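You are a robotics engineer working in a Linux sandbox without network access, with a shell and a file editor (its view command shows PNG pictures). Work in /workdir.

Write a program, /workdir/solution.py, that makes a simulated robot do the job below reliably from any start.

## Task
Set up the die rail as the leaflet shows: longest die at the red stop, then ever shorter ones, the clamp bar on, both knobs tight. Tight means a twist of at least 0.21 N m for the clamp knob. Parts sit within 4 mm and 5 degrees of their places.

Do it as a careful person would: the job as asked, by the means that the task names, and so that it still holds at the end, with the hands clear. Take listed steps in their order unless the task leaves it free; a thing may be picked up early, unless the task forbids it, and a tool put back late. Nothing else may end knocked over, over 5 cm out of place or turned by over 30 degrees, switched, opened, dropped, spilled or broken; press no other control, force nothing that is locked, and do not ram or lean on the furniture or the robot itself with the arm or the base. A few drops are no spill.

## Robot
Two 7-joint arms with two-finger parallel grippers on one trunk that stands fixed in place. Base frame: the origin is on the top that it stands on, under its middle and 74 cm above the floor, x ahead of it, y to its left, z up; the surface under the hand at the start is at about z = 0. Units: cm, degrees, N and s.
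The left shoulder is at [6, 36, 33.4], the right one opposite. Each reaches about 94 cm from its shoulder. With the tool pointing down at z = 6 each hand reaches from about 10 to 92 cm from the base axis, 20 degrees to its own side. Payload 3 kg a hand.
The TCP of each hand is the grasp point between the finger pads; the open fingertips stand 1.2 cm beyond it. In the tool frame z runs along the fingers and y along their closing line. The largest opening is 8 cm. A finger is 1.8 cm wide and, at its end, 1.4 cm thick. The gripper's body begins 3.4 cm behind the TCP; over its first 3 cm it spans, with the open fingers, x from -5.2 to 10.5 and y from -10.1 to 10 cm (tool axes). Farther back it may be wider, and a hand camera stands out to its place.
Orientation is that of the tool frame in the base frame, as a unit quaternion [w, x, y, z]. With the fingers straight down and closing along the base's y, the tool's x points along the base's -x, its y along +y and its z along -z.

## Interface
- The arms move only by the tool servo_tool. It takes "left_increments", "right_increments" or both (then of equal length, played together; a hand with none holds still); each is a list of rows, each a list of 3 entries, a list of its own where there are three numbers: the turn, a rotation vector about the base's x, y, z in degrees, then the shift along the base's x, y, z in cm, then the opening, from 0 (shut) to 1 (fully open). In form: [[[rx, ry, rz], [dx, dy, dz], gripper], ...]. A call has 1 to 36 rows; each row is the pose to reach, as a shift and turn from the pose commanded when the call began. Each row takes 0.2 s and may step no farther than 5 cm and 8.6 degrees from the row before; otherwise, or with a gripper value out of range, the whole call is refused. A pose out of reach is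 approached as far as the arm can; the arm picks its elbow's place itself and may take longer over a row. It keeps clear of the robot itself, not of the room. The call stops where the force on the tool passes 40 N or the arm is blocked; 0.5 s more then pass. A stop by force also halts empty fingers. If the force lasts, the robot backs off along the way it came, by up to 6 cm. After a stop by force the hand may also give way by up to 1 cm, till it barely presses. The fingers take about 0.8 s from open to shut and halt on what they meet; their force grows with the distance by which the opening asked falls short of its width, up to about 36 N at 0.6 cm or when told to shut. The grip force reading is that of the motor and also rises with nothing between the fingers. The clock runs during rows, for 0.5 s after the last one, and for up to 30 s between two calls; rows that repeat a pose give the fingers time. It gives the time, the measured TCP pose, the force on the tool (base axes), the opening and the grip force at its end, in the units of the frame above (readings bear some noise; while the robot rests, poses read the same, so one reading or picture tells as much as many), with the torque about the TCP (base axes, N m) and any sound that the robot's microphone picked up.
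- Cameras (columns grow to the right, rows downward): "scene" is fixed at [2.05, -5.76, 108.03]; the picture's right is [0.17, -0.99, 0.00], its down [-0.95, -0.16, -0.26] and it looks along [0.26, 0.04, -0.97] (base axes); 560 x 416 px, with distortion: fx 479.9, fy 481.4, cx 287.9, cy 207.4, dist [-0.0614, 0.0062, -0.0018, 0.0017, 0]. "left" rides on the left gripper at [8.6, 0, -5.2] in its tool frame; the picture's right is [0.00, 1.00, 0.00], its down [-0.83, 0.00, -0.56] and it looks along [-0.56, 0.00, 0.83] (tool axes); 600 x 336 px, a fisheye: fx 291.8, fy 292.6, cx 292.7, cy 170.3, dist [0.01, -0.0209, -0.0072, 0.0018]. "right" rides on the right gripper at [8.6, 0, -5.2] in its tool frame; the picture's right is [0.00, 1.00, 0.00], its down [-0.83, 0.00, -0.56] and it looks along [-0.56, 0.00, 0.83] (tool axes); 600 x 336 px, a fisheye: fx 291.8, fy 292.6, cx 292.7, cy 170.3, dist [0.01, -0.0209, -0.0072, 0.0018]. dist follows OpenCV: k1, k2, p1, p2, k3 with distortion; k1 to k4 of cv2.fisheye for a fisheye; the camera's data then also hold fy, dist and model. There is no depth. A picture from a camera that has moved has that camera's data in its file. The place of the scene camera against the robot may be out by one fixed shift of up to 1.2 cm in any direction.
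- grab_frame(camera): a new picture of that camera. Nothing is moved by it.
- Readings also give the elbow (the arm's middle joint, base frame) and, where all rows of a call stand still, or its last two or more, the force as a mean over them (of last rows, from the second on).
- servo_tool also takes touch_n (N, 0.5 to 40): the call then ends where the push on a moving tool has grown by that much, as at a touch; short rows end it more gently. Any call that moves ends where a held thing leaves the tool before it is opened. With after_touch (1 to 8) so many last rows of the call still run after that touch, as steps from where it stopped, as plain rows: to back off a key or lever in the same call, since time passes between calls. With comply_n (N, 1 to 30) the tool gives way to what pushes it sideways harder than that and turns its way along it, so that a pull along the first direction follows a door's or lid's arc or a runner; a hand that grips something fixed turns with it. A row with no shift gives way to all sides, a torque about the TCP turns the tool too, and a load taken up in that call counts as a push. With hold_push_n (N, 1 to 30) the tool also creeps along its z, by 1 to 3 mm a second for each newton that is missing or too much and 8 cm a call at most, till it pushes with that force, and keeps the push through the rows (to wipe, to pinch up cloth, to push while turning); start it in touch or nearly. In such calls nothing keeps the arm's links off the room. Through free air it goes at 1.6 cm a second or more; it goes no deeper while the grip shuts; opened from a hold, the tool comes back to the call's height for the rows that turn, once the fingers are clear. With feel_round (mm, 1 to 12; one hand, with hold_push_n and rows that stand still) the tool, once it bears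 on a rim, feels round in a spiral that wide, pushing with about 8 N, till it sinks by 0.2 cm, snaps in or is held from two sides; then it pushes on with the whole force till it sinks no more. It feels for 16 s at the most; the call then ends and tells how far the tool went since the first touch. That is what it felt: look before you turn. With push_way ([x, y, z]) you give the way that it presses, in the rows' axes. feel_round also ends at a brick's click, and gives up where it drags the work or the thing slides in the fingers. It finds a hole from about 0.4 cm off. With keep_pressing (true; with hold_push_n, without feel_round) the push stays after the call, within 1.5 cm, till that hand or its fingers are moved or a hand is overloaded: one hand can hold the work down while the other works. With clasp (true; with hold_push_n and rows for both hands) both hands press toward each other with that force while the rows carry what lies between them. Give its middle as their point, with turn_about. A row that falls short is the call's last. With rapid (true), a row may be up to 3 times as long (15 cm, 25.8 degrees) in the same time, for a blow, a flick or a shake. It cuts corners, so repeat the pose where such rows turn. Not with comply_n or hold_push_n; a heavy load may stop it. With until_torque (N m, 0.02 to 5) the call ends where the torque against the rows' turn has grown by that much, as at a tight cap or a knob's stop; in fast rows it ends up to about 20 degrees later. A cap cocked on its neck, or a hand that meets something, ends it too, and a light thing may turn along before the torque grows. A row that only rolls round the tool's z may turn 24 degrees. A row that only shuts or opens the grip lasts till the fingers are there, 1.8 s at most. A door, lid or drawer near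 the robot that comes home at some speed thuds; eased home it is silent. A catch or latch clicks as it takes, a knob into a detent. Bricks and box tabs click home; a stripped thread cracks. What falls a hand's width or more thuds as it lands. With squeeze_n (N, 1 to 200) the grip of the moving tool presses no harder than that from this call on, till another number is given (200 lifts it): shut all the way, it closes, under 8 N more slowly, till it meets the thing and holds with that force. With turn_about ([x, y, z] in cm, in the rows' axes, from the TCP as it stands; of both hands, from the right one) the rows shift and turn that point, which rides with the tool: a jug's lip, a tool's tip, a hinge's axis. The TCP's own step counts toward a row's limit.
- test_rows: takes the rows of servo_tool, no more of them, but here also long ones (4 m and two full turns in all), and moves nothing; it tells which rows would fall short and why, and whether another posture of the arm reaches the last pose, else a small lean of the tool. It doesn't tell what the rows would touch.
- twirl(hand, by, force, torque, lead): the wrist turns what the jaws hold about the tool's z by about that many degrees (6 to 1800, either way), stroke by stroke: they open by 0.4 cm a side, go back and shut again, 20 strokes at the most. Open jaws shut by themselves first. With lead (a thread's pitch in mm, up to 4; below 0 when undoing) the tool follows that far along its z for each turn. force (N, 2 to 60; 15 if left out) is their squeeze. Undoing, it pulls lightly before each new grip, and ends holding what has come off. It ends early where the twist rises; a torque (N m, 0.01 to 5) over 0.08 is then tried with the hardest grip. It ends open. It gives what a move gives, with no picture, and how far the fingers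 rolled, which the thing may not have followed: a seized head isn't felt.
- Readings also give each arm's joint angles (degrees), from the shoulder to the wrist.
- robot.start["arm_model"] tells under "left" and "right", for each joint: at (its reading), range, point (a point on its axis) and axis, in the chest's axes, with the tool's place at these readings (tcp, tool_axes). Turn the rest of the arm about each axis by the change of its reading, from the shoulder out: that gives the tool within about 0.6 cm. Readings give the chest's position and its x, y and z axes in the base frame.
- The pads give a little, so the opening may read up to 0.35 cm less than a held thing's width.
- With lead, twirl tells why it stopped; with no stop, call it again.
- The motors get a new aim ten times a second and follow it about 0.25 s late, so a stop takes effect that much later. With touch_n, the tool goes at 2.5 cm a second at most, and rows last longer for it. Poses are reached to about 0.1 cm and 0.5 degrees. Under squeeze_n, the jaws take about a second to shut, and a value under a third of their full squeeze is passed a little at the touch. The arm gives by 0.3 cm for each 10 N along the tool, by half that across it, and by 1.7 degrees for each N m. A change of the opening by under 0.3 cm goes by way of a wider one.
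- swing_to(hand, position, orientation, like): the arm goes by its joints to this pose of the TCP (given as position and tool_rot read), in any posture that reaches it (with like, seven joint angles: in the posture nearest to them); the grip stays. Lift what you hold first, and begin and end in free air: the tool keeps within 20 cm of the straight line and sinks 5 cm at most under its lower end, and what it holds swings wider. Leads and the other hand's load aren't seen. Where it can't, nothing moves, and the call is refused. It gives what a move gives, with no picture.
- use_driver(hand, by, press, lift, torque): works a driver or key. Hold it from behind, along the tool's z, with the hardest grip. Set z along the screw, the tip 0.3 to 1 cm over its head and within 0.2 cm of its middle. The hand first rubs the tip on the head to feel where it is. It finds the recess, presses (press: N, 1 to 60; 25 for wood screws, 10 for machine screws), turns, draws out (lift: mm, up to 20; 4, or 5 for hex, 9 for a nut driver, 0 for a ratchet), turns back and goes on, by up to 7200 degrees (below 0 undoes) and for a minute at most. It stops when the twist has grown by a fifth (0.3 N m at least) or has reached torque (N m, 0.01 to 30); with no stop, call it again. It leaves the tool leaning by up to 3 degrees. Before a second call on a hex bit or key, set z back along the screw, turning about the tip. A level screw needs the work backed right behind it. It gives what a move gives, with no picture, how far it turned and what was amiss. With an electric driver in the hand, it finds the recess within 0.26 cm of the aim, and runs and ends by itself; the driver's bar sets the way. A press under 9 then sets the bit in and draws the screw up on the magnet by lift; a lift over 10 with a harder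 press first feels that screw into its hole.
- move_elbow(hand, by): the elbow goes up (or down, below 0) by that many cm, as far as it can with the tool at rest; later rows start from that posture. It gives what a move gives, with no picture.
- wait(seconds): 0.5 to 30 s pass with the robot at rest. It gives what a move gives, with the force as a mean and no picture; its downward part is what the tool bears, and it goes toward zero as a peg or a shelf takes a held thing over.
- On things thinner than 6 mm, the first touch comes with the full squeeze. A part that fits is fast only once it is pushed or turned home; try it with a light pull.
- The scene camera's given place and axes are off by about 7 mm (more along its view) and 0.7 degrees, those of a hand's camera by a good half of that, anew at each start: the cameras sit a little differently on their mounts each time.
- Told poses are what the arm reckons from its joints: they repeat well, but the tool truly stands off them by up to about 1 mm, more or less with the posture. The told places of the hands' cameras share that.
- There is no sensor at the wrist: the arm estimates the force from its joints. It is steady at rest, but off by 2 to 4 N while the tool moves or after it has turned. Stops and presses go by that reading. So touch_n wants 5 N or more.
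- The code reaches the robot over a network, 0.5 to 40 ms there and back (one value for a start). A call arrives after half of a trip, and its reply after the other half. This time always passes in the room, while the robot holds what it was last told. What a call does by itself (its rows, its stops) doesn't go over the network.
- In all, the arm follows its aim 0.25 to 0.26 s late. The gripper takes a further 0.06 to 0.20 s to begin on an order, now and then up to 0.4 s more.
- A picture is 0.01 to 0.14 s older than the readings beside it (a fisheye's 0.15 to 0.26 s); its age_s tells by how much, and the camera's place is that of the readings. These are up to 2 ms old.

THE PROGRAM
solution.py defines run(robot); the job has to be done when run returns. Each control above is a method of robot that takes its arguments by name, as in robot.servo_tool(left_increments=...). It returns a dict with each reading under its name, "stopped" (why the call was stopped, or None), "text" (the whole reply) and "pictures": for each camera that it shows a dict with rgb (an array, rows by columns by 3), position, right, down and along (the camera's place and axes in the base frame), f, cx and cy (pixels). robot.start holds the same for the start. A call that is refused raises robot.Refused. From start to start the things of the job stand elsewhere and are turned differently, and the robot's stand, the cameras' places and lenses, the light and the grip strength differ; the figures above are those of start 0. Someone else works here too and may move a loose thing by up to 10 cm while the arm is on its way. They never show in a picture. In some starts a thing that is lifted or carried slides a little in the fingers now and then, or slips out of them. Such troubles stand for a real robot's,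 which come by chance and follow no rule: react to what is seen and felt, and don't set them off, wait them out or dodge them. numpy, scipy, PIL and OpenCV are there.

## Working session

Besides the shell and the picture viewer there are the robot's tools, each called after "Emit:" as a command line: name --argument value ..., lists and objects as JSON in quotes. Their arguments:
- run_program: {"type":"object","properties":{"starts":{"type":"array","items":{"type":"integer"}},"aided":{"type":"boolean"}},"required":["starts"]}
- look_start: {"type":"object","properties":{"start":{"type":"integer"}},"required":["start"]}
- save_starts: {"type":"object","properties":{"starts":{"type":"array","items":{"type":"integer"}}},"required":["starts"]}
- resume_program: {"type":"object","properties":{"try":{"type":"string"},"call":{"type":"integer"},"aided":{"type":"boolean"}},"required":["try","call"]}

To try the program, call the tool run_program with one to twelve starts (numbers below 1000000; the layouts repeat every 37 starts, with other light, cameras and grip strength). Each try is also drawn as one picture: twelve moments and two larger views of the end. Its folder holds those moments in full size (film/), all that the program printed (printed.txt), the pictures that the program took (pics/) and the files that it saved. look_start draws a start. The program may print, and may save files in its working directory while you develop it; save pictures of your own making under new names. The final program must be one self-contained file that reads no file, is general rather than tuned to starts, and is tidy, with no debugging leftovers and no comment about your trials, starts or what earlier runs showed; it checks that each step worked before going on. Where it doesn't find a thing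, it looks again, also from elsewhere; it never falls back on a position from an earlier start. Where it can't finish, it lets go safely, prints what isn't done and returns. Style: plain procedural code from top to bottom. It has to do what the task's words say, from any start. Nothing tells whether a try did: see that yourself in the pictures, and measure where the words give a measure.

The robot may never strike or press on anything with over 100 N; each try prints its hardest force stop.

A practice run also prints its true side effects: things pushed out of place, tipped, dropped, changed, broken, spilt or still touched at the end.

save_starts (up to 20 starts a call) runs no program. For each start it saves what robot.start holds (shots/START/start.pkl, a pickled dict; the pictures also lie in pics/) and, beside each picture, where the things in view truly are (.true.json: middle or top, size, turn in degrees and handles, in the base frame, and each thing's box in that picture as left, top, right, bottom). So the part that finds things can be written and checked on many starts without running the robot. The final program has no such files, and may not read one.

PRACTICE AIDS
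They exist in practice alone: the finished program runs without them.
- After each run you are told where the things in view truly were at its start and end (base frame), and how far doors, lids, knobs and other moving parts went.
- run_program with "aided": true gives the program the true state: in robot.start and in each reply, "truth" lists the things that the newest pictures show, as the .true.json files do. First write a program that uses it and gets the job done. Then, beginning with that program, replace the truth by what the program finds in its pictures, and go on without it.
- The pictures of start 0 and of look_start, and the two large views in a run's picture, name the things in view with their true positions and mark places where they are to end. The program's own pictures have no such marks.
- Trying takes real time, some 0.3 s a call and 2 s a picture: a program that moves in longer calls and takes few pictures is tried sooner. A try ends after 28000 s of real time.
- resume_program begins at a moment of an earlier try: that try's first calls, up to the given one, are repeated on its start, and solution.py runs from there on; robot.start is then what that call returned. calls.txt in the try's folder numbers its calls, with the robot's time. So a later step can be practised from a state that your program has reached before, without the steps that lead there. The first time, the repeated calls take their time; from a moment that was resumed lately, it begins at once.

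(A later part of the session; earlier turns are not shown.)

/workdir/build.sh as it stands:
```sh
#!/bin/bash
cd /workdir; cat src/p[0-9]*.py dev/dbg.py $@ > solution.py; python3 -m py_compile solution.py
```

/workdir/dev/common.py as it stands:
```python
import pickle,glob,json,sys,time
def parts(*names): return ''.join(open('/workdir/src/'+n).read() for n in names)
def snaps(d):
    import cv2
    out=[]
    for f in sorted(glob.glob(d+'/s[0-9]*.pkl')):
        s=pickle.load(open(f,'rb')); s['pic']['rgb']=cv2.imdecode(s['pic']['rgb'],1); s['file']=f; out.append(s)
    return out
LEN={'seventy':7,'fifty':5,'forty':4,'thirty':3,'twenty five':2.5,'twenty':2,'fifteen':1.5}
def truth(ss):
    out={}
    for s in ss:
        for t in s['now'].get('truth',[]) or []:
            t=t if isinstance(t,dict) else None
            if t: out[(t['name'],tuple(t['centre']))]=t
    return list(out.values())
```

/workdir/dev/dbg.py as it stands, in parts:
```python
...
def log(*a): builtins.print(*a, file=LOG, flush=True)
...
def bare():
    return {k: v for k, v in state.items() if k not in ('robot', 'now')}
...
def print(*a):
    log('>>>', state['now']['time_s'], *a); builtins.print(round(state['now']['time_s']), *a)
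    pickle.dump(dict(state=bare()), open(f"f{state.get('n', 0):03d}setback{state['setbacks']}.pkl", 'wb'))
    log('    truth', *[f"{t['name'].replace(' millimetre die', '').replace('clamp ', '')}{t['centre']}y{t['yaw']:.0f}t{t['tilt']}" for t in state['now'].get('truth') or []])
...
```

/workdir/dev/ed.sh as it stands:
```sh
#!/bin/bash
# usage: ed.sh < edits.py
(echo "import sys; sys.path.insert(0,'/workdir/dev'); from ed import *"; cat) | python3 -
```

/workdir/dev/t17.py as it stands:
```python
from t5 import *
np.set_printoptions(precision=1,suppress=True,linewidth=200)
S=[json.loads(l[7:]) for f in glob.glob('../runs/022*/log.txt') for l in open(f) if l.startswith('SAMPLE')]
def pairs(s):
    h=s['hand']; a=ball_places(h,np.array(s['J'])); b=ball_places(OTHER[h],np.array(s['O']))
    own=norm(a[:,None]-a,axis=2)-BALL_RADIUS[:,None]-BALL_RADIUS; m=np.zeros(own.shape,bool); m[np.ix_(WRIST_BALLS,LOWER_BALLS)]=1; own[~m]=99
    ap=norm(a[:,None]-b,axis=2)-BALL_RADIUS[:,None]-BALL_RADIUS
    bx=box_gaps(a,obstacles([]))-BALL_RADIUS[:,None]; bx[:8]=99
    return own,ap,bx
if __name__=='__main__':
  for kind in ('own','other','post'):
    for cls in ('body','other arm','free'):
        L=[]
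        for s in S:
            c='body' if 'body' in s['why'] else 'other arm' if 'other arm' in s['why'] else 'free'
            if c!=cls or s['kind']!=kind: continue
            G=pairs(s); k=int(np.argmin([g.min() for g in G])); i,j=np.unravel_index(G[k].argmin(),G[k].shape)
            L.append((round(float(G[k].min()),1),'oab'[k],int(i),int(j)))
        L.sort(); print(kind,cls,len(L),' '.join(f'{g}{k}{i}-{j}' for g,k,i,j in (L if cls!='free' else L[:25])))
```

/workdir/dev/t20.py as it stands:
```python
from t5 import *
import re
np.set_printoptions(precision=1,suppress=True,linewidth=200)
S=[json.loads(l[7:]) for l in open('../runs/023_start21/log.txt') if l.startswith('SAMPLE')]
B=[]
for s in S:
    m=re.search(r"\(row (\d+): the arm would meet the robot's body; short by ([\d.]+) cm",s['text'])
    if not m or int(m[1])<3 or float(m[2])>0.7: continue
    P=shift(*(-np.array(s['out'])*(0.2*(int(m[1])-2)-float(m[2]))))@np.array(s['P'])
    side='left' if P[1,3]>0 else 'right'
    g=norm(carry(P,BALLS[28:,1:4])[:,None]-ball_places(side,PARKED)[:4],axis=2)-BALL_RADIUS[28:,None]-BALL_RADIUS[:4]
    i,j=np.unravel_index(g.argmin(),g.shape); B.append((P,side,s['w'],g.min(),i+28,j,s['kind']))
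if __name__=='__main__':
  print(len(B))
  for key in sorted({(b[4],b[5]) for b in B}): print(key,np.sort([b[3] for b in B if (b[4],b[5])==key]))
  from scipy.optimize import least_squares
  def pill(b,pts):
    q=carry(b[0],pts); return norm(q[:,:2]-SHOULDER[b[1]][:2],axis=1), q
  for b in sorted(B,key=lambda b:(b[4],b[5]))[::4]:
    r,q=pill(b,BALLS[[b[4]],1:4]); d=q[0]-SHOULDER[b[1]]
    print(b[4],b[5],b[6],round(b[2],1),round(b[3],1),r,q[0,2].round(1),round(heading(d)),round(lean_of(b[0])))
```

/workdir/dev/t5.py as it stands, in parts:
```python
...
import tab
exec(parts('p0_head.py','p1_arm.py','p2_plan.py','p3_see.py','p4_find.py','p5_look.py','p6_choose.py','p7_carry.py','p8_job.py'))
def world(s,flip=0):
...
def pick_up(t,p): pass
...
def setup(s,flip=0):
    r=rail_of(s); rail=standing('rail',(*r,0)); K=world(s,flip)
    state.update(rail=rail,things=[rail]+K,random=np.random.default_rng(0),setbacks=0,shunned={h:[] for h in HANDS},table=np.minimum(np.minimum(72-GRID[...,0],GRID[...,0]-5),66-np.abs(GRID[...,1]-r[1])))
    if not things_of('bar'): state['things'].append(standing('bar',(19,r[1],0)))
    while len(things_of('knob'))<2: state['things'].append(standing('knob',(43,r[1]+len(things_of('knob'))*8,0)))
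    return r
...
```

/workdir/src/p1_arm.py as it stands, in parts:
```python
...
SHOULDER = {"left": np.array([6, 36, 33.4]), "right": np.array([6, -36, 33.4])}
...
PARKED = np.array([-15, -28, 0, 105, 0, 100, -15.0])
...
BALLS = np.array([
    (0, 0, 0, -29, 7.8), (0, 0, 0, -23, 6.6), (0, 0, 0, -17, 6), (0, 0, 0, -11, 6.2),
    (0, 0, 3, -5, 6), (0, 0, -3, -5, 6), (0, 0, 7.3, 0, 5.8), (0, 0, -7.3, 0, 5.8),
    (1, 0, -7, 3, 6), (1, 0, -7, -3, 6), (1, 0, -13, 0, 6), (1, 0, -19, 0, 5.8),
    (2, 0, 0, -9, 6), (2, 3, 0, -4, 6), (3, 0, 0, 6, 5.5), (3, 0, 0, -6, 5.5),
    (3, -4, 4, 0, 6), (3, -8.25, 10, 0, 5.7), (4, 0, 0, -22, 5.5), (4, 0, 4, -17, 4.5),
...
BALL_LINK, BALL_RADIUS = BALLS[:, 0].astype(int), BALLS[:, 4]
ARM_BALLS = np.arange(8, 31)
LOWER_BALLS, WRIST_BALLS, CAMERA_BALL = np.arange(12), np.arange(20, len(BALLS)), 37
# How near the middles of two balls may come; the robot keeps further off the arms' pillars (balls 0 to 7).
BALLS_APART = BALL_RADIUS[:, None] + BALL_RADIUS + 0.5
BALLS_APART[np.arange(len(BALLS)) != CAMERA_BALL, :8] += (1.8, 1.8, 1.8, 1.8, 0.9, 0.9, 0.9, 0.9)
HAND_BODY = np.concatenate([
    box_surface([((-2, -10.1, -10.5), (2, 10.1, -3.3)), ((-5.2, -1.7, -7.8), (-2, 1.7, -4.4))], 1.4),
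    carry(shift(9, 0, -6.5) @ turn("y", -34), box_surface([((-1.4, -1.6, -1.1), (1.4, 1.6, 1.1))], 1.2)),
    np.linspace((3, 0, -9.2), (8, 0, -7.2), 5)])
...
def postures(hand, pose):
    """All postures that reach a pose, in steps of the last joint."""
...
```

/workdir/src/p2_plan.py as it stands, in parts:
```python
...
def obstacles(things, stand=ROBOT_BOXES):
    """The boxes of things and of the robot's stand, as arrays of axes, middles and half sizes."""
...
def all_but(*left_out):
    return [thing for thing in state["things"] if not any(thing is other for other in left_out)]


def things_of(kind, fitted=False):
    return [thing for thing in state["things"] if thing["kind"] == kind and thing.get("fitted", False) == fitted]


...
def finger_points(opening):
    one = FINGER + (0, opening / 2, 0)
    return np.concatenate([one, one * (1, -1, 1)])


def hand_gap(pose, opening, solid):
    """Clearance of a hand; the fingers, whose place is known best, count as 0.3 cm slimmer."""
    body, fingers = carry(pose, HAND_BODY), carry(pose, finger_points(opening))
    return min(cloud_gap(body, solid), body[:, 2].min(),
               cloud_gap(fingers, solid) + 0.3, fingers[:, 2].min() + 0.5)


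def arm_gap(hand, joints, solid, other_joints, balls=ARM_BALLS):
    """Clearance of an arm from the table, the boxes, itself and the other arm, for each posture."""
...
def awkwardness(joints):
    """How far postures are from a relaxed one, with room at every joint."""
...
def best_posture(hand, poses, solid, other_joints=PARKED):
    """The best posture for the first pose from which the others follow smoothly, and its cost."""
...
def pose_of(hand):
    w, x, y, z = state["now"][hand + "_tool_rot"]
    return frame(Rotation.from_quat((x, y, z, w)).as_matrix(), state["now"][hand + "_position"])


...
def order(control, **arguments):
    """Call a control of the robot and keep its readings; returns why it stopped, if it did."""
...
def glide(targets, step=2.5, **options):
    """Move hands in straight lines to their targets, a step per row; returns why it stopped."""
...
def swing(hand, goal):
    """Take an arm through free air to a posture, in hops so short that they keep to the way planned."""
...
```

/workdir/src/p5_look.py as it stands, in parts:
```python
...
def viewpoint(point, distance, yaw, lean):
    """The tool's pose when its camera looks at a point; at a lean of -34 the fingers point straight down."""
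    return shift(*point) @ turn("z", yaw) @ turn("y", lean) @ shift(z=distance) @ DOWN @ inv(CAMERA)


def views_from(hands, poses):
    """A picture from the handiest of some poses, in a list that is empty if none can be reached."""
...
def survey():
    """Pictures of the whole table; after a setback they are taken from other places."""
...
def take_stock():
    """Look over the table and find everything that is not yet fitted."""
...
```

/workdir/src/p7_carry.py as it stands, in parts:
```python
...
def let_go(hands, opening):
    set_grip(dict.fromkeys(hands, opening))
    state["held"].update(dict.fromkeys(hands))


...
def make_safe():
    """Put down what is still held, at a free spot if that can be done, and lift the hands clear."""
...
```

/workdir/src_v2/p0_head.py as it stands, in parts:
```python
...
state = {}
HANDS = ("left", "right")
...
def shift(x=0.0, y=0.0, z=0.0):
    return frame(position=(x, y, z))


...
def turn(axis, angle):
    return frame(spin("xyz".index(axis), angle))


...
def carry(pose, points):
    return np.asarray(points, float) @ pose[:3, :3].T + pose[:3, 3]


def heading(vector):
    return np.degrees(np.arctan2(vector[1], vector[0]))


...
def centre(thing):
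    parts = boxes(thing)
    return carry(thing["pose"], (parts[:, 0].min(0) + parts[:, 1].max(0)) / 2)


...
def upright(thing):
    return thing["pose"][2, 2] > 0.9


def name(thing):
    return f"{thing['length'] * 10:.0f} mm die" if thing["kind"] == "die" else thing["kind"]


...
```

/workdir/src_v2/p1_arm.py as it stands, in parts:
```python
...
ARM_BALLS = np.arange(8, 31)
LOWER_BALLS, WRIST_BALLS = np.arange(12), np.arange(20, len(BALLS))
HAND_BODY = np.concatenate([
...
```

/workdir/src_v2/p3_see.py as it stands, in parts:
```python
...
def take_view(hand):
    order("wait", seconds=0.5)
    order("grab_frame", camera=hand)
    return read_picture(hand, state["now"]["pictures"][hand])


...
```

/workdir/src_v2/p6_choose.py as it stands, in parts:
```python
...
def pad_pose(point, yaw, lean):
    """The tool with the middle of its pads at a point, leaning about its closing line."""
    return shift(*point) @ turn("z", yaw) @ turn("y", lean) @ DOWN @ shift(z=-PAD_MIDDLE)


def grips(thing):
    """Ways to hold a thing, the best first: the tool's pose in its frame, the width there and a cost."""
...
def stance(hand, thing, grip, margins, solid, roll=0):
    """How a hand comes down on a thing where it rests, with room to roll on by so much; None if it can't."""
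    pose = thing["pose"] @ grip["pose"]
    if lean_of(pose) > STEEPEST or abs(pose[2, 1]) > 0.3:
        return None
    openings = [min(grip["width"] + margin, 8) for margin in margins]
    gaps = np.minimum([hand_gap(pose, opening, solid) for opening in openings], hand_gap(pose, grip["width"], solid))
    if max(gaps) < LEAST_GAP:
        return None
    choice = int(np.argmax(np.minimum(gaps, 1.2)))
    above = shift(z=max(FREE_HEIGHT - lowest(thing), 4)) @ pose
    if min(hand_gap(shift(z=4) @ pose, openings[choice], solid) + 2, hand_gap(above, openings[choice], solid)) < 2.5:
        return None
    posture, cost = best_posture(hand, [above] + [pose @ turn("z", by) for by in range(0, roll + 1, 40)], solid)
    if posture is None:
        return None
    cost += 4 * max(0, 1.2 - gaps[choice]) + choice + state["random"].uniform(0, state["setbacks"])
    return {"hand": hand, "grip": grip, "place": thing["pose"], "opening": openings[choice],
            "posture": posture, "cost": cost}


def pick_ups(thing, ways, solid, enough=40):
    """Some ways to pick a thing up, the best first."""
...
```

```bash
cd /workdir/dev; cat > t21.py <<'E'
from t20 import *
from scipy.optimize import least_squares
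np.set_printoptions(precision=2,suppress=True,linewidth=200)
PTS=np.concatenate([HAND_BODY,finger_points(8)]); Z=np.array([0,2,4,6,8,10,12,14,17.])
def model(v,b,parts=False):
    q=carry(b[0],PTS); d=q[:,:2]-SHOULDER[b[1]][:2]
    g=norm(d,axis=1)-np.interp(q[:,2],Z,v)
    return (g,q,d) if parts else g.min()
r=least_squares(lambda v:np.r_[[model(v,b) for b in B],0.3*np.diff(v)],np.full(len(Z),10.),loss='soft_l1',f_scale=0.3)
print(r.x,r.cost); e=np.array([model(r.x,b) for b in B]); print(np.sort(e))
rows=[]
for b in B:
    g,q,d=model(r.x,b,1); k=g.argmin(); rows.append((('finger' if k>=len(HAND_BODY) else 'cam' if PTS[k,0]>5 else 'body'),abs(round(heading(d[k]))),round(q[k,2],1),round(g[k],2)))
for kind in ('finger','cam','body'): print(kind,' '.join(f'{a}/{z}:{g}' for k,a,z,g in sorted(rows) if k==kind))
E
python3 t21.py
```

```text
[ 9.35  9.4  10.3   9.46  9.93  9.59 10.02  9.95 10.33] 8.459899239752248
[-1.23 -1.17 -1.08 -1.04 -1.04 -1.01 -0.96 -0.93 -0.82 -0.81 -0.78 -0.76 -0.7  -0.7  -0.66 -0.64 -0.6  -0.57 -0.55 -0.55 -0.53 -0.52 -0.5  -0.49 -0.47 -0.46 -0.44 -0.44 -0.43 -0.43 -0.39 -0.37 -0.35
 -0.34 -0.34 -0.33 -0.31 -0.31 -0.29 -0.28 -0.26 -0.25 -0.25 -0.24 -0.24 -0.24 -0.24 -0.22 -0.21 -0.2  -0.19 -0.17 -0.16 -0.13 -0.11 -0.11 -0.1  -0.09 -0.09 -0.08 -0.07 -0.06 -0.06 -0.05 -0.04 -0.03
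 -0.03 -0.01 -0.    0.    0.01  0.01  0.02  0.02  0.02  0.03  0.03  0.03  0.06  0.07  0.08  0.09  0.1   0.1   0.1   0.1   0.11  0.11  0.11  0.12  0.13  0.14  0.15  0.17  0.18  0.18  0.18  0.18  0.18
  0.19  0.2   0.2   0.2   0.21  0.21  0.23  0.23  0.25  0.25  0.25  0.26  0.26  0.26  0.28  0.28  0.28  0.29  0.3   0.31  0.31  0.32  0.32  0.36  0.36  0.36  0.37  0.39  0.41  0.42  0.43  0.44  0.44
  0.46  0.46  0.46  0.46  0.5   0.51  0.51  0.56  0.58  0.59  0.6   0.61  0.79  0.79  0.99  1.03]
finger 0/4.3:-0.04 8/4.0:-0.1 11/2.4:0.26 14/2.2:-0.28 17/4.3:-0.2 21/4.1:0.1 23/3.7:0.25 23/4.1:0.18 27/2.7:0.19 27/2.9:0.11 28/3.8:0.21 31/3.9:0.23 33/3.5:-0.57 37/5.4:0.01 39/6.2:1.03 47/4.9:-0.35 49/5.3:-0.25 53/6.2:0.99 55/3.5:-0.7 57/4.3:0.36 62/4.8:0.46 64/6.9:-0.44 80/4.5:-0.96
cam 1/11.8:0.11 4/13.5:0.28 5/12.2:0.11 5/12.4:-0.07 5/14.0:-0.09 7/11.9:0.1 8/11.7:0.29 10/15.1:-0.03 13/13.6:0.23 13/15.8:0.32 14/12.2:0.28 16/16.8:0.03 17/12.2:0.14 17/12.3:0.18 19/12.8:0.2 20/12.5:-0.24 21/15.7:-0.78 22/12.4:0.41 22/12.5:-0.11 22/13.6:-0.21 23/10.9:0.79 23/13.9:-0.34 24/10.0:0.5 24/13.0:0.26 24/14.9:-0.0 25/8.9:0.42 25/11.4:0.58 28/11.9:0.31 30/17.0:0.18 31/14.8:-0.49 33/17.0:-0.76 35/16.4:0.03 36/14.6:-0.39 42/15.5:0.18 43/12.9:0.44 44/9.3:0.6 46/8.6:-0.33 47/17.2:0.1 50/14.9:0.17 51/13.8:0.56 54/16.0:0.18 54/16.3:-0.06 55/12.2:-0.6 55/15.4:0.3 56/16.4:0.26 58/11.8:-0.81 58/12.2:0.61 60/15.2:-1.08 62/12.2:0.13 62/13.1:0.28 63/15.7:0.07 65/12.7:-0.82 69/16.6:-1.04 70/10.4:0.43 73/9.8:-0.55 75/12.0:-1.17 75/12.5:-1.01 76/12.1:0.15 80/8.5:-1.04
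body 0/12.1:-0.24 1/6.6:-0.43 3/8.1:0.02 4/7.2:-0.19 4/12.3:0.39 5/10.0:-0.31 6/8.3:-0.11 6/10.1:-0.16 6/11.6:-0.24 7/7.5:0.44 10/9.5:-0.47 11/8.3:-0.05 14/12.0:0.59 15/7.4:0.0 15/9.8:0.1 16/8.3:0.12 17/8.1:-0.29 17/9.2:-0.7 19/10.9:-0.17 20/5.9:-0.01 20/8.6:0.46 21/11.6:-0.13 25/7.7:0.21 25/8.6:-0.34 26/7.2:-0.26 27/6.3:-0.44 27/8.8:0.51 27/9.9:-0.24 28/7.7:0.46 28/8.0:-0.46 29/5.2:-0.03 30/8.3:-0.25 30/8.9:-0.09 30/9.4:0.2 32/8.0:0.36 34/7.5:-0.43 35/10.7:-0.08 35/11.4:0.2 36/8.2:0.01 37/8.6:0.51 37/9.9:0.03 38/7.9:0.31 40/9.5:0.02 41/10.8:-0.52 41/12.0:-0.55 41/12.3:-0.5 42/11.9:0.02 43/12.5:-0.37 46/7.6:0.08 48/8.0:0.37 48/11.4:-1.23 49/6.3:0.09 49/12.0:-0.31 50/10.5:0.79 52/9.0:-0.64 52/10.6:-0.06 55/12.6:-0.93 60/9.5:0.46 62/10.6:0.25 64/6.2:0.06 64/7.8:0.25 66/7.0:0.36 72/8.4:0.32 77/9.0:-0.66 78/8.0:-0.53 93/6.7:-0.22
```

```bash
cd /workdir/dev; ./ed.sh <<'E'
cut('p1_arm.py','# How near the middles','HAND_BODY =','''# How near the middles of two balls may come; the robot keeps further off the arms' pillars (balls 0 to 7).
BALLS_APART = BALL_RADIUS[:, None] + BALL_RADIUS + 0.5
BALLS_APART[:-2, :8] += 0.9
BALLS_APART[-2:, :8] -= 1.5
PILLAR_RADIUS = 10.3
''')
sub('p1_arm.py','''LOWER_BALLS, WRIST_BALLS, CAMERA_BALL = np.arange(12), np.arange(20, len(BALLS)), 37''','''LOWER_BALLS, WRIST_BALLS = np.arange(12), np.arange(20, len(BALLS))''')
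sub('p2_plan.py','''    body, fingers = carry(pose, HAND_BODY), carry(pose, finger_points(opening))
''','''    body, fingers = carry(pose, HAND_BODY), carry(pose, finger_points(opening))
    if any(norm((part - SHOULDER[hand])[:, :2], axis=1).min() < PILLAR_RADIUS
           for part in (body, fingers) for hand in HANDS):
        return 0
''')
E
cat > t22.py <<'E'
from t17 import *
setup(29); solid=obstacles([state['rail']])
for y in (-33,-35.5,-37.5,-40):
  for yaw in (0,90,180,270):
    P=pad_pose((31.6,y,7.35),yaw,0); A=postures('right',P)
    if not len(A): continue
    ga=arm_gap('right',A,solid,PARKED); aw=awkwardness(A)
    for k in list(np.argsort(aw)[:1])+list(np.argsort(aw+100*(ga<1))[:1])+[np.argmax(ga-100*(aw>12))]:
        G=pairs(dict(hand='right',J=A[k],O=PARKED)); kk=int(np.argmin([x.min() for x in G])); ij=np.unravel_index(G[kk].argmin(),G[kk].shape)
        print(y,yaw,A[k].round(),round(aw[k],1),round(ga[k],1),'oab'[kk],tuple(map(int,ij)),G[kk].min().round(1))
E
python3 t22.py
```

```text
-33 0 [ -30.   16.   47.  153.  144.  -20. -130.] 19.5 7.0 o (37, 1) 8.4
-33 0 [ -30.   16.   47.  153.  144.  -20. -130.] 19.5 7.0 o (37, 1) 8.4
-33 0 [ 152.  -15. -136.  152.  146.  -19. -133.] 24.1 7.0 o (37, 1) 8.4
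-33 90 [  44.   16.  -47.  153. -144.  -20.   53.] 19.6 7.5 o (31, 1) 8.9
-33 90 [  44.   16.  -47.  153. -144.  -20.   53.] 19.6 7.5 o (31, 1) 8.9
-33 90 [  51.   18.  -55.  154. -136.  -21.   44.] 20.5 7.5 o (31, 1) 8.9
-33 180 [-30.  16.  47. 153. 144. -20.  50.] 19.5 10.3 o (26, 6) 11.7
-33 180 [-30.  16.  47. 153. 144. -20.  50.] 19.5 10.3 o (26, 6) 11.7
-33 180 [  29.   14.  -29.  151. -159.  -18.  -19.] 22.1 11.6 o (38, 1) 13.0
-33 270 [-30.  16.  47. 153. 144. -20. -40.] 19.5 7.5 o (32, 1) 8.9
-33 270 [-30.  16.  47. 153. 144. -20. -40.] 19.5 7.5 o (32, 1) 8.9
-33 270 [  51.   18.  -55.  154. -136.  -21. -136.] 20.5 7.5 o (32, 1) 8.9
-35.5 0 [ -35.   16.   46.  153.  144.  -19. -136.] 19.4 6.7 o (37, 1) 8.1
-35.5 0 [ -35.   16.   46.  153.  144.  -19. -136.] 19.4 6.7 o (37, 1) 8.1
-35.5 0 [ -21.   13.   28.  151.  160.  -18. -154.] 22.3 6.7 o (37, 1) 8.1
-35.5 90 [  39.   16.  -48.  153. -143.  -20.   47.] 19.4 7.2 o (31, 1) 8.6
-35.5 90 [  39.   16.  -48.  153. -143.  -20.   47.] 19.4 7.2 o (31, 1) 8.6
-35.5 90 [  43.   17.  -53.  154. -138.  -20.   41.] 19.9 7.2 o (31, 1) 8.6
-35.5 180 [-35.  16.  46. 153. 144. -19.  44.] 19.4 10.2 o (26, 6) 11.6
-35.5 180 [-35.  16.  46. 153. 144. -19.  44.] 19.4 10.2 o (26, 6) 11.6
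-35.5 180 [  21.   13.  -26.  151. -161.  -18.  -22.] 22.8 11.4 o (38, 1) 12.8
-35.5 270 [-35.  16.  46. 153. 144. -19. -46.] 19.4 7.2 o (32, 1) 8.6
-35.5 270 [-35.  16.  46. 153. 144. -19. -46.] 19.4 7.2 o (32, 1) 8.6
-35.5 270 [-31.  15.  40. 152. 149. -19. -52.] 19.7 7.2 o (32, 1) 8.6
-37.5 0 [ -39.   15.   45.  153.  146.  -19. -142.] 19.4 6.8 o (37, 1) 8.2
-37.5 0 [ -39.   15.   45.  153.  146.  -19. -142.] 19.4 6.8 o (37, 1) 8.2
-37.5 0 [ -31.   14.   36.  152.  153.  -19. -151.] 20.4 6.8 o (37, 1) 8.2
-37.5 90 [  33.   16.  -46.  153. -145.  -19.   44.] 19.4 7.3 o (31, 1) 8.7
-37.5 90 [  33.   16.  -46.  153. -145.  -19.   44.] 19.4 7.3 o (31, 1) 8.7
-37.5 90 [-142.  -17.  128.  154. -139.  -20.   38.] 22.2 7.3 o (31, 1) 8.7
-37.5 180 [  33.   16.  -46.  153. -145.  -19.  -46.] 19.4 10.3 o (26, 7) 11.7
-37.5 180 [  33.   16.  -46.  153. -145.  -19.  -46.] 19.4 10.3 o (26, 7) 11.7
-37.5 180 [  23.   14.  -34.  151. -155.  -19.  -34.] 20.8 11.4 o (38, 1) 12.8
-37.5 270 [  33.   16.  -46.  153. -145.  -19. -136.] 19.4 7.3 o (32, 1) 8.7
-37.5 270 [  33.   16.  -46.  153. -145.  -19. -136.] 19.4 7.3 o (32, 1) 8.7
-37.5 270 [  40.   17.  -55.  154. -137.  -21. -145.] 20.2 7.3 o (32, 1) 8.7
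-40 0 [ -46.   16.   47.  153.  143.  -20. -145.] 19.7 7.2 o (37, 1) 8.6
-40 0 [ -46.   16.   47.  153.  143.  -20. -145.] 19.7 7.2 o (37, 1) 8.6
-40 0 [ -51.   17.   53.  154.  138.  -21. -139.] 20.2 7.2 o (37, 1) 8.6
-40 90 [  28.   16.  -46.  153. -144.  -20.   38.] 19.6 7.7 o (31, 1) 9.1
-40 90 [  28.   16.  -46.  153. -144.  -20.   38.] 19.6 7.7 o (31, 1) 9.1
-40 90 [  34.   18.  -55.  154. -136.  -21.   29.] 20.5 7.7 o (31, 1) 9.1
-40 180 [  28.   16.  -46.  153. -144.  -20.  -52.] 19.6 10.4 o (20, 7) 11.8
-40 180 [  28.   16.  -46.  153. -144.  -20.  -52.] 19.6 10.4 o (20, 7) 11.8
-40 180 [  13.   14.  -28.  150. -159.  -18.  -34.] 22.4 11.7 o (38, 1) 13.1
-40 270 [  28.   16.  -46.  153. -144.  -20. -142.] 19.6 7.7 o (32, 1) 9.1
-40 270 [  28.   16.  -46.  153. -144.  -20. -142.] 19.6 7.7 o (32, 1) 9.1
-40 270 [  32.   17.  -52.  154. -139.  -21. -148.] 20.1 7.7 o (32, 1) 9.1
```

```bash
cd /workdir/dev; ./ed.sh <<'E'
sub('p6_choose.py','''    if posture is None:
        return None
    cost += 4 *''','''    if cost > 12 + 4 * state["setbacks"]:
        return None
    cost += 4 *''')
E
export OMP_NUM_THREADS=1 OPENBLAS_NUM_THREADS=1
(python3 t5.py "range(0,37,2)" 0 > /tmp/a.txt &  python3 t5.py "range(1,37,2)" 0 > /tmp/b.txt; wait); cat /tmp/a.txt /tmp/b.txt | grep -v slide | cut -c1-170 | grep -B1 -E 'FAIL|c(9|[0-9][0-9])\.|knob'; cat /tmp/a.txt /tmp/b.txt | wc -l
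```

```text
     20 mm die@[30.0, 51.0]: l w1.6 at[-0.8, 0.0, 4.0] lean30 c4.0 -> [45.0, 54.0] lean60 c0.0
     knob@[43.0, -6.0]: l w3.1 at[0.1, 0.0, 2.0] lean15 c0.3 -> [18.0, -9.0] lean15 c0.4
--
29 (34, -19) 18s
     50 mm die@[22.0, -50.0]: r w1.6 at[0.1, 0.0, 4.2] lean20 c9.2 -> goal lean20 c0.2
     15 mm die@[22.0, -62.0]: r w1.6 at[0.1, -0.0, 4.2] lean20 c0.1 -> [27.0, 12.0] lean20 c0.1
     knob@[44.0, -39.0]: r w3.1 at[0.1, -0.0, 2.0] lean15 c0.2 -> [18.0, 0.0] lean15 c0.4
--
     25 mm die@[21.0, 0.0]: l w2.5 at[0.0, 0.8, 3.9] lean12 c1.6 -> [22.0, -1.0] lean12 c1.1
     25 mm die@[21.0, -3.0]: l w2.5 at[0.0, 0.8, 4.6] lean32 c4.2 -> [21.0, -9.0] lean70 c10.8
114
```

```bash
cd /workdir/dev; cat > e8.py <<'E'

def _run(robot):
    rng = np.random.default_rng(int(abs(robot.start['left_position'][0] * 100)))
    state.update(robot=robot, now=robot.start, rail=None, things=[], held=dict.fromkeys(HANDS), grip=dict.fromkeys(HANDS, 8), mount={hand: np.zeros(6) for hand in HANDS},
                 shunned={hand: [] for hand in HANDS}, setbacks=0, random=np.random.default_rng(0))
    glide({hand: shift(z=max(0, 36 - pose_of(hand)[2, 3])) @ pose_of(hand) for hand in HANDS})
    take_stock()
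    rail = state['rail']['pose']
    spots = [carry(h['pose'], (rng.uniform(-2, 2), rng.uniform(-8, 8), 0)) for h in things_of('holder')]
    spots += [carry(rail, (rng.uniform(-3.5, 1.5), y + rng.uniform(-3, 3), 0)) for y in (-11, 11)] + [carry(things_of('bar')[0]['pose'], (rng.uniform(-1, 1), rng.uniform(-8, 8), 0))]
    todo = [things_of('die')[i] for i in rng.permutation(7)]; todo.insert(rng.integers(0, 3), things_of('knob')[0])
    spots = [spots[i] for i in rng.permutation(len(spots))]
    dropped = []
    for thing in todo:
        if not spots: break
        if not upright(thing): continue
        try:
            solid = obstacles(all_but(thing)); spot = spots[0]; plan = None
            for pick in pick_ups(thing, grips(thing), solid, 10)[:10]:
                for yaw in rng.permutation(12) * 30 + rng.uniform(0, 30):
                    P = shift(spot[0], spot[1], 11.5) @ turn('z', yaw) @ turn('y', rng.uniform(-8, 8)) @ turn('x', rng.uniform(-8, 8)) @ pick['grip']['pose']
                    posture, cost = best_posture(pick['hand'], [P], solid)
                    if cost < 5 and hand_gap(P, 8, solid) > 3: plan = pick, posture; break
                if plan: break
            if not plan: continue
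            pick_up(thing, pick); hand = pick['hand']; swing(hand, posture); spots.pop(0)
            let_go([hand], 8); order('wait', seconds=1.5); take_view(hand)
            T = [t for t in state['now']['truth'] if t['name'].endswith(thing['kind']) and (thing['kind'] == 'knob' or LEN[t['name'].replace(' millimetre die', '')] == thing['length'])]
            c = np.array(min(T, key=lambda t: norm(t['centre'] - spot))['centre']) if T else spot + (0, 0, 3)
            log('DROP', name(thing), spot.round(1), T)
            dropped.append((thing['kind'], thing.get('length'), c)); state['things'] = all_but(thing) + [dict(kind='die', length=7., pose=shift(c[0], c[1], max(c[2] - 2, 0)), dummy=True)]
        except Setback as e:
            log('setback', e); make_safe()
    state['setbacks'] = 1
    n0 = state['n']; survey(); n1 = state['n']
    for host in things_of('holder'):
        views_from(HANDS, [viewpoint(centre(host), 33, heading(host['pose'][:, 0]) + yaw, -50) for yaw in (0, 20, -20, 180, 160, 200)])
    for y in (-10, 10):
        views_from(HANDS, [viewpoint(carry(rail, (-1, y, 3)), 30, yaw, -55) for yaw in (0, 20, -20, 180, 160, 200)])
    n2 = state['n']; close = []
    for kind, L, c in dropped:
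        a = state['n']
        for yaw in (0, 90, 180, 270):
            views_from(HANDS, [viewpoint(c + rng.uniform(-1, 1, 3), 25, yaw + d, lean) for d in (0, 25, -25) for lean in (-45, -30)])
        close.append((kind, L, c, a, state['n']))
    pickle.dump(dict(state=bare(), n=(n0, n1, n2), close=close), open('drops.pkl', 'wb'))
LEN={'seventy':7,'fifty':5,'forty':4,'thirty':3,'twenty five':2.5,'twenty':2,'fifteen':1.5}
E
cd ..; ./build.sh dev/e8.py
```

```text
(no output)
```

Emit:
run_program --starts '[21,27,28,30,9,25]' --aided true

```text
start 21: the program ran to its end; ended at 513 s after 326 calls; force stops 0; side effects: none; picture: runs/024_start21/film.png
truly, at the start (base frame, cm): seventy millimetre die middle [26.6, 40.0, 2.6], turned -67.0 degrees; fifty millimetre die middle [34.9, -27.9, 2.6], turned -151.0 degrees; forty millimetre die middle [23.5, 28.5, 2.6], turned 31.0 degrees; thirty millimetre die middle [28.2, -36.4, 2.6], turned 50.0 degrees; twenty five millimetre die middle [27.8, -21.9, 2.6], turned -61.0 degrees; twenty millimetre die middle [27.4, 49.0, 2.6], turned 59.0 degrees; fifteen millimetre die middle [45.0, -39.4, 3.6], turned -90.0 degrees; clamp bar middle [18.6, 2.3, 0.5], turned -88.0 degrees; clamp knob middle [42.4, 13.6, 1.2], turned -60.0 degrees; clamp knob middle [47.8, -3.8, 1.2], turned -131.0 degrees; die leaflet middle [63.9, -2.1, 13.3], turned -94.0 degrees; die holder middle [35.0, 33.5, 1.1], turned -90.0 degrees; die holder middle [45.0, -35.6, 1.1], turned -90.0 degrees
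truly, at the end (base frame, cm): seventy millimetre die middle [20.0, 45.8, 2.6], turned -68.0 degrees; fifty millimetre die middle [34.9, -27.9, 2.6], turned -151.0 degrees; forty millimetre die middle [33.0, -2.8, 4.3], turned -12.0 degrees; thirty millimetre die middle [7.8, 0.6, 1.5], turned 17.0 degrees; twenty five millimetre die middle [38.9, 8.4, 1.3], turned 27.0 degrees; twenty millimetre die middle [27.4, 49.0, 2.6], turned 59.0 degrees; fifteen millimetre die middle [32.2, 7.8, 3.8], turned 176.0 degrees; clamp bar middle [18.6, 2.3, 0.5], turned -88.0 degrees; clamp knob middle [43.4, 12.2, 1.2], turned 2.0 degrees; clamp knob middle [28.6, -44.3, 1.5], turned 56.0 degrees; die holder middle [35.0, 33.5, 1.1], turned -90.0 degrees; die leaflet middle [63.9, -2.1, 13.3], turned -94.0 degrees

start 27: the program ran to its end; ended at 492 s after 316 calls; force stops 0; side effects: none; picture: runs/024_start27/film.png
truly, at the start (base frame, cm): seventy millimetre die middle [18.1, 25.7, 2.6], turned 118.0 degrees; fifty millimetre die middle [43.6, -33.0, 3.6], turned -87.0 degrees; forty millimetre die middle [25.9, 12.4, 2.6], turned -75.0 degrees; thirty millimetre die middle [35.0, -30.5, 2.6], turned 101.0 degrees; twenty five millimetre die middle [23.9, -24.2, 2.6], turned 156.0 degrees; twenty millimetre die middle [23.0, 35.5, 2.6], turned 121.0 degrees; fifteen millimetre die middle [31.8, -37.5, 2.6], turned 175.0 degrees; clamp bar middle [21.8, 0.3, 0.5], turned -82.0 degrees; clamp knob middle [41.7, 8.6, 1.2], turned -23.0 degrees; clamp knob middle [37.0, -22.9, 1.2], turned 77.0 degrees; die leaflet middle [61.2, 9.5, 13.3], turned -90.0 degrees; die holder middle [43.7, -35.5, 1.1], turned -87.0 degrees
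truly, at the end (base frame, cm): seventy millimetre die middle [18.1, 25.7, 2.6], turned 118.0 degrees; fifty millimetre die middle [43.6, -33.0, 3.6], turned -87.0 degrees; forty millimetre die middle [43.2, -5.3, 1.3], turned -147.0 degrees; thirty millimetre die middle [44.3, 28.2, 1.3], turned -91.0 degrees; twenty five millimetre die middle [23.9, -24.2, 2.6], turned 156.0 degrees; twenty millimetre die middle [17.9, 2.9, 1.0], turned -166.0 degrees; fifteen millimetre die middle [38.3, 8.6, 0.8], turned 81.0 degrees; clamp bar middle [21.8, 0.3, 0.5], turned -82.0 degrees; clamp knob middle [60.7, -33.8, 1.3], turned 104.0 degrees; clamp knob middle [37.0, -22.9, 1.2], turned 77.0 degrees; die leaflet middle [61.2, 9.5, 13.3], turned -90.0 degrees; die holder middle [43.7, -35.5, 1.1], turned -87.0 degrees; die holder middle [35.0, 33.5, 1.1], turned -90.0 degrees

start 28: the program ran to its end; ended at 472 s after 301 calls; force stops 0; side effects: none; picture: runs/024_start28/film.png
truly, at the start (base frame, cm): seventy millimetre die middle [20.8, 25.1, 2.6], turned -75.0 degrees; fifty millimetre die middle [34.6, -30.6, 3.6], turned -92.0 degrees; forty millimetre die middle [41.0, 18.5, 2.6], turned -84.0 degrees; thirty millimetre die middle [39.4, -48.1, 2.6], turned 19.0 degrees; twenty five millimetre die middle [50.8, -25.9, 2.6], turned 175.0 degrees; twenty millimetre die middle [42.1, 32.4, 2.6], turned 168.0 degrees; fifteen millimetre die middle [23.8, -34.0, 2.6], turned 112.0 degrees; clamp bar middle [17.6, -5.3, 0.5], turned 104.0 degrees; clamp knob middle [44.0, 6.0, 1.2], turned -81.0 degrees; clamp knob middle [45.5, -21.8, 1.2], turned -114.0 degrees; die leaflet middle [61.7, 9.2, 13.3], turned -86.0 degrees; die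 holder middle [34.5, -33.1, 1.1], turned -92.0 degrees; die holder middle [35.0, 33.5, 1.1], turned -90.0 degrees
truly, at the end (base frame, cm): fifty millimetre die middle [15.2, -30.9, 1.3], turned 110.0 degrees; forty millimetre die middle [38.7, 58.7, 1.3], turned -14.0 degrees; thirty millimetre die middle [39.4, -48.1, 2.6], turned 19.0 degrees; twenty five millimetre die middle [8.6, -15.1, 1.3], turned 177.0 degrees; twenty millimetre die middle [42.1, 32.4, 2.6], turned 168.0 degrees; fifteen millimetre die middle [32.8, -15.6, 4.3], turned -156.0 degrees; clamp bar middle [17.6, -5.3, 0.5], turned 104.0 degrees; clamp knob middle [44.0, 6.0, 1.2], turned -81.0 degrees; clamp knob middle [34.1, -7.4, 4.2], turned -96.0 degrees; die holder middle [34.5, -33.1, 1.1], turned -92.0 degrees; die leaflet middle [61.7, 9.2, 13.3], turned -86.0 degrees

start 30: the program ran to its end; ended at 426 s after 270 calls; force stops 0; side effects: ds die on the floor; picture: runs/024_start30/film.png
truly, at the start (base frame, cm): seventy millimetre die middle [44.0, 45.2, 2.6], turned 112.0 degrees; fifty millimetre die middle [41.2, -8.6, 2.6], turned 122.0 degrees; forty millimetre die middle [47.8, 37.3, 2.6], turned 145.0 degrees; thirty millimetre die middle [42.9, -34.4, 2.6], turned -163.0 degrees; twenty five millimetre die middle [25.2, -10.5, 2.6], turned -105.0 degrees; twenty millimetre die middle [18.6, 52.3, 2.6], turned -89.0 degrees; fifteen millimetre die middle [22.0, -29.2, 2.6], turned 150.0 degrees; clamp bar middle [13.9, 8.4, 0.5], turned 92.0 degrees; clamp knob middle [47.8, 13.6, 1.2], turned -39.0 degrees; clamp knob middle [46.5, -2.0, 1.2], turned 59.0 degrees; die leaflet middle [64.4, 6.3, 13.3], turned -84.0 degrees; die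 holder middle [35.0, 43.5, 1.1], turned -90.0 degrees; die holder middle [35.0, -23.5, 1.1], turned -90.0 degrees
truly, at the end (base frame, cm): seventy millimetre die middle [44.0, 45.2, 2.6], turned 112.0 degrees; fifty millimetre die middle [19.3, 37.9, 1.3], turned -167.0 degrees; forty millimetre die middle [10.7, 24.5, 1.7], turned 95.0 degrees; twenty five millimetre die middle [-36.8, 36.3, -72.7], turned -151.0 degrees; twenty millimetre die middle [18.6, 52.3, 2.6], turned -89.0 degrees; fifteen millimetre die middle [28.1, -28.2, 0.8], turned -41.0 degrees; clamp bar middle [13.9, 8.4, 0.5], turned 92.0 degrees; clamp knob middle [47.8, 13.6, 1.2], turned -39.0 degrees; clamp knob middle [23.6, 5.3, 1.3], turned 99.0 degrees; die holder middle [35.0, 43.5, 1.1], turned -90.0 degrees

start 9: the program ran to its end; ended at 513 s after 324 calls; force stops 0; side effects: none; picture: runs/024_start9/film.png
truly, at the start (base frame, cm): seventy millimetre die middle [24.8, 34.4, 2.6], turned -87.0 degrees; fifty millimetre die middle [47.8, -15.5, 3.6], turned -90.0 degrees; forty millimetre die middle [34.7, 32.4, 3.6], turned -103.0 degrees; thirty millimetre die middle [31.4, -45.0, 2.6], turned 112.0 degrees; twenty five millimetre die middle [33.8, -20.1, 2.6], turned 77.0 degrees; twenty millimetre die middle [38.4, 48.0, 3.6], turned -103.0 degrees; fifteen millimetre die middle [36.8, -32.1, 2.6], turned -153.0 degrees; clamp bar middle [23.7, 9.0, 0.5], turned -97.0 degrees; clamp knob middle [42.2, 4.6, 1.2], turned -84.0 degrees; clamp knob middle [41.9, -4.8, 1.2], turned -180.0 degrees; die leaflet middle [64.0, -1.5, 13.3], turned -83.0 degrees; die holder middle [47.8, -18.0, 1.1], turned -90.0 degrees; die holder middle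 [36.4, 39.7, 1.1], turned -103.0 degrees
truly, at the end (base frame, cm): seventy millimetre die middle [11.6, -7.1, 1.3], turned 67.0 degrees; fifty millimetre die middle [47.9, -15.5, 3.6], turned -89.0 degrees; forty millimetre die middle [50.1, 17.2, 1.3], turned -73.0 degrees; thirty millimetre die middle [31.4, -45.0, 2.6], turned 112.0 degrees; twenty five millimetre die middle [42.7, 39.7, 1.3], turned -64.0 degrees; twenty millimetre die middle [38.4, 48.0, 3.6], turned -103.0 degrees; fifteen millimetre die middle [32.9, -32.8, 0.8], turned -156.0 degrees; clamp bar middle [23.7, 9.0, 0.5], turned -97.0 degrees; clamp knob middle [24.4, 11.7, 2.2], turned 69.0 degrees; clamp knob middle [41.9, -4.8, 1.2], turned -180.0 degrees; die holder middle [36.4, 39.7, 1.1], turned -103.0 degrees; die leaflet middle [64.7, -1.5, 13.3], turned -85.0 degrees

start 25: the program ran to its end; ended at 459 s after 297 calls; force stops 0; side effects: none; picture: runs/024_start25/film.png
truly, at the start (base frame, cm): seventy millimetre die middle [35.8, 34.4, 3.6], turned -85.0 degrees; fifty millimetre die middle [35.0, -36.0, 3.6], turned -90.0 degrees; forty millimetre die middle [36.5, 25.9, 3.6], turned -85.0 degrees; thirty millimetre die middle [37.6, -56.3, 2.6], turned 123.0 degrees; twenty five millimetre die middle [22.5, -35.6, 2.6], turned 42.0 degrees; twenty millimetre die middle [23.5, 31.0, 2.6], turned 88.0 degrees; fifteen millimetre die middle [41.7, -40.6, 2.6], turned 77.0 degrees; clamp bar middle [21.4, -11.2, 0.5], turned -93.0 degrees; clamp knob middle [41.6, -11.4, 1.2], turned -64.0 degrees; clamp knob middle [45.2, -23.1, 1.2], turned 164.0 degrees; die leaflet middle [60.9, 1.6, 13.3], turned -84.0 degrees; die holder middle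 [35.0, -38.5, 1.1], turned -90.0 degrees; die holder middle [35.9, 33.4, 1.1], turned -85.0 degrees
truly, at the end (base frame, cm): fifty millimetre die middle [47.7, -4.9, 1.3], turned 133.0 degrees; forty millimetre die middle [36.5, 25.9, 3.6], turned -85.0 degrees; thirty millimetre die middle [34.8, -4.9, 4.3], turned -159.0 degrees; twenty five millimetre die middle [26.3, 28.4, 1.3], turned 157.0 degrees; twenty millimetre die middle [23.5, 31.0, 2.6], turned 88.0 degrees; fifteen millimetre die middle [23.1, -36.1, 0.8], turned -130.0 degrees; clamp bar middle [21.4, -11.2, 0.5], turned -93.0 degrees; clamp knob middle [41.6, -11.4, 1.2], turned -64.0 degrees; clamp knob middle [15.9, -2.3, 1.2], turned -120.0 degrees; die leaflet middle [63.2, 1.6, 13.3], turned -83.0 degrees; die holder middle [35.9, 33.4, 1.1], turned -85.0 degrees; die holder middle [35.0, -38.5, 1.1], turned -90.0 degrees
```

```bash
cd /workdir/dev; export OMP_NUM_THREADS=1 OPENBLAS_NUM_THREADS=1; for s in 21 27 28 30 9 25; do echo "== $s"; grep -E '^DROP|^setback|^   !!|^real|Traceback' ../runs/024_start$s/log.txt | sed -E "s/'size.*'yaw'/'yaw'/" | cut -c1-200; done
python3 - <<'E'
from common import *
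for s in (9,25):
    last=None
    for x in snaps(f'../runs/024_start{s}'):
        for t in x['now'].get('truth') or []:
            if 'leaflet' in t['name'] and (t['centre'],t['yaw'])!=last:
                last=(t['centre'],t['yaw']); print(s,x['file'][-9:],x['now']['time_s'],last)
E
```

```text
== 21
DROP knob [ 43.8 -40.4   0. ] [{'name': 'clamp knob', 'centre': [42.4, 13.6, 1.2], 'yaw': 56.0, 'tilt': 90, 'foot_top_z': [-0.6, 3.6]}]
setback the fingers missed the 70 mm die
DROP 30 mm die [19.1 -4.6  0. ] [{'name': 'thirty millimetre die', 'centre': [7.8, 0.6, 1.5], 'yaw': 17.0, 'tilt': 90, 'foot_top_z': [0.0, 3.0]}]
DROP 15 mm die [35.1 10.7  0. ] [{'name': 'fifteen millimetre die', 'centre': [32.2, 7.8, 3.8], 'yaw': 176.0, 'tilt': 90, 'foot_top_z': [3.0, 4.5]}]
DROP 40 mm die [ 32.8 -11.2   0. ] [{'name': 'forty millimetre die', 'centre': [33.0, -2.8, 4.3], 'yaw': -12.0, 'tilt': 102, 'foot_top_z': [2.3, 6.4]}]
DROP 25 mm die [36.9 32.5  0. ] [{'name': 'twenty five millimetre die', 'centre': [38.9, 8.4, 1.3], 'yaw': 27.0, 'tilt': 90, 'foot_top_z': [0.0, 2.5]}]
real 599 cpu 40 robot 512.8
== 27
DROP knob [ 42.4 -43.1   0. ] [{'name': 'clamp knob', 'centre': [60.7, -33.8, 1.3], 'yaw': 77.0, 'tilt': 0, 'foot_top_z': [0.0, 2.4]}]
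DROP 20 mm die [20.9  4.1  0. ] [{'name': 'twenty millimetre die', 'centre': [17.9, 2.9, 1.0], 'yaw': -166.0, 'tilt': 90, 'foot_top_z': [0.0, 2.0]}]
DROP 30 mm die [35.  29.1  0. ] [{'name': 'thirty millimetre die', 'centre': [44.3, 28.2, 1.3], 'yaw': -91.0, 'tilt': 102, 'foot_top_z': [-0.7, 3.4]}]
DROP 15 mm die [35.1 10.6  0. ] [{'name': 'fifteen millimetre die', 'centre': [38.3, 8.6, 0.8], 'yaw': 81.0, 'tilt': 90, 'foot_top_z': [0.0, 1.5]}]
DROP 40 mm die [ 31.3 -11.9   0. ] [{'name': 'forty millimetre die', 'centre': [43.2, -5.3, 1.3], 'yaw': -147.0, 'tilt': 102, 'foot_top_z': [-0.7, 3.4]}]
real 578 cpu 38 robot 491.8
== 28
DROP knob [34.6  9.1  0. ] [{'name': 'clamp knob', 'centre': [44.0, 6.0, 1.2], 'yaw': -96.0, 'tilt': 178, 'foot_top_z': [2.9, 5.4]}]
DROP 25 mm die [ 19.5 -10.    0. ] [{'name': 'twenty five millimetre die', 'centre': [8.6, -15.1, 1.3], 'yaw': 177.0, 'tilt': 90, 'foot_top_z': [0.0, 2.5]}]
DROP 50 mm die [ 33.2 -29.2   0. ] [{'name': 'fifty millimetre die', 'centre': [15.2, -30.9, 1.3], 'yaw': 110.0, 'tilt': 102, 'foot_top_z': [-0.7, 3.4]}]
DROP 40 mm die [34.3 39.5  0. ] [{'name': 'forty millimetre die', 'centre': [38.7, 58.7, 1.3], 'yaw': -14.0, 'tilt': 102, 'foot_top_z': [-0.7, 3.4]}]
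DROP 15 mm die [ 30.7 -11.3   0. ] [{'name': 'fifteen millimetre die', 'centre': [32.8, -15.6, 4.3], 'yaw': -156.0, 'tilt': 102, 'foot_top_z': [2.3, 6.4]}]
real 567 cpu 33 robot 472.1
== 30
DROP 50 mm die [34.6 46.4  0. ] [{'name': 'fifty millimetre die', 'centre': [19.3, 37.9, 1.3], 'yaw': -167.0, 'tilt': 102, 'foot_top_z': [-0.7, 3.4]}]
DROP 15 mm die [ 33.1 -27.6   0. ] [{'name': 'fifteen millimetre die', 'centre': [28.1, -28.2, 0.8], 'yaw': -41.0, 'tilt': 90, 'foot_top_z': [0.0, 1.5]}]
DROP knob [33.7 -3.8  0. ] [{'name': 'clamp knob', 'centre': [47.8, 13.6, 1.2], 'yaw': 99.0, 'tilt': 60, 'foot_top_z': [-1.1, 3.7]}]
DROP 40 mm die [33.  20.8  0. ] [{'name': 'forty millimetre die', 'centre': [10.7, 24.5, 1.7], 'yaw': 95.0, 'tilt': 83, 'foot_top_z': [-0.1, 3.5]}]
DROP 25 mm die [13.9 15.4  0. ] [{'name': 'twenty five millimetre die', 'centre': [-36.8, 36.3, -72.7], 'yaw': -151.0, 'tilt': 102, 'foot_top_z': [-74.7, -70.6]}]
real 517 cpu 39 robot 426.4
== 9
DROP 25 mm die [39.7 47.   0. ] [{'name': 'twenty five millimetre die', 'centre': [42.7, 39.7, 1.3], 'yaw': -64.0, 'tilt': 102, 'foot_top_z': [-0.7, 3.4]}]
DROP 15 mm die [ 46.1 -18.4   0. ] [{'name': 'fifteen millimetre die', 'centre': [32.9, -32.8, 0.8], 'yaw': -156.0, 'tilt': 90, 'foot_top_z': [0.0, 1.5]}]
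DROP knob [24.3 11.7  0. ] [{'name': 'clamp knob', 'centre': [24.4, 11.7, 2.2], 'yaw': -180.0, 'tilt': 0, 'foot_top_z': [0.0, 2.4]}]
DROP 70 mm die [30.7 -8.6  0. ] [{'name': 'seventy millimetre die', 'centre': [11.6, -7.1, 1.3], 'yaw': 67.0, 'tilt': 102, 'foot_top_z': [-0.7, 3.4]}]
DROP 40 mm die [31.7 17.   0. ] [{'name': 'forty millimetre die', 'centre': [50.1, 17.2, 1.3], 'yaw': -73.0, 'tilt': 102, 'foot_top_z': [-0.7, 3.4]}]
real 572 cpu 35 robot 513.2
== 25
DROP knob [22.1 -4.6  0. ] [{'name': 'clamp knob', 'centre': [41.6, -11.4, 1.2], 'yaw': -120.0, 'tilt': 180, 'foot_top_z': [0.0, 2.4]}]
DROP 50 mm die [34.4  6.5  0. ] [{'name': 'fifty millimetre die', 'centre': [47.7, -4.9, 1.3], 'yaw': 133.0, 'tilt': 102, 'foot_top_z': [-0.7, 3.4]}]
DROP 25 mm die [34.3 36.2  0. ] [{'name': 'twenty five millimetre die', 'centre': [26.3, 28.4, 1.3], 'yaw': 157.0, 'tilt': 102, 'foot_top_z': [-0.7, 3.4]}]
DROP 15 mm die [ 35.9 -32.8   0. ] [{'name': 'fifteen millimetre die', 'centre': [23.1, -36.1, 0.8], 'yaw': -130.0, 'tilt': 90, 'foot_top_z': [0.0, 1.5]}]
DROP 30 mm die [ 35.1 -16.1   0. ] [{'name': 'thirty millimetre die', 'centre': [34.8, -4.9, 4.3], 'yaw': -159.0, 'tilt': 102, 'foot_top_z': [2.3, 6.4]}]
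real 516 cpu 33 robot 459.1
9 /s002.pkl 8.3 ([64.0, -1.5, 13.3], -83.0)
9 /s028.pkl 259.4 ([64.7, -1.5, 13.3], -85.0)
25 /s001.pkl 5.5 ([60.9, 1.6, 13.3], -84.0)
25 /s022.pkl 182.5 ([63.2, 1.6, 13.3], -83.0)
```

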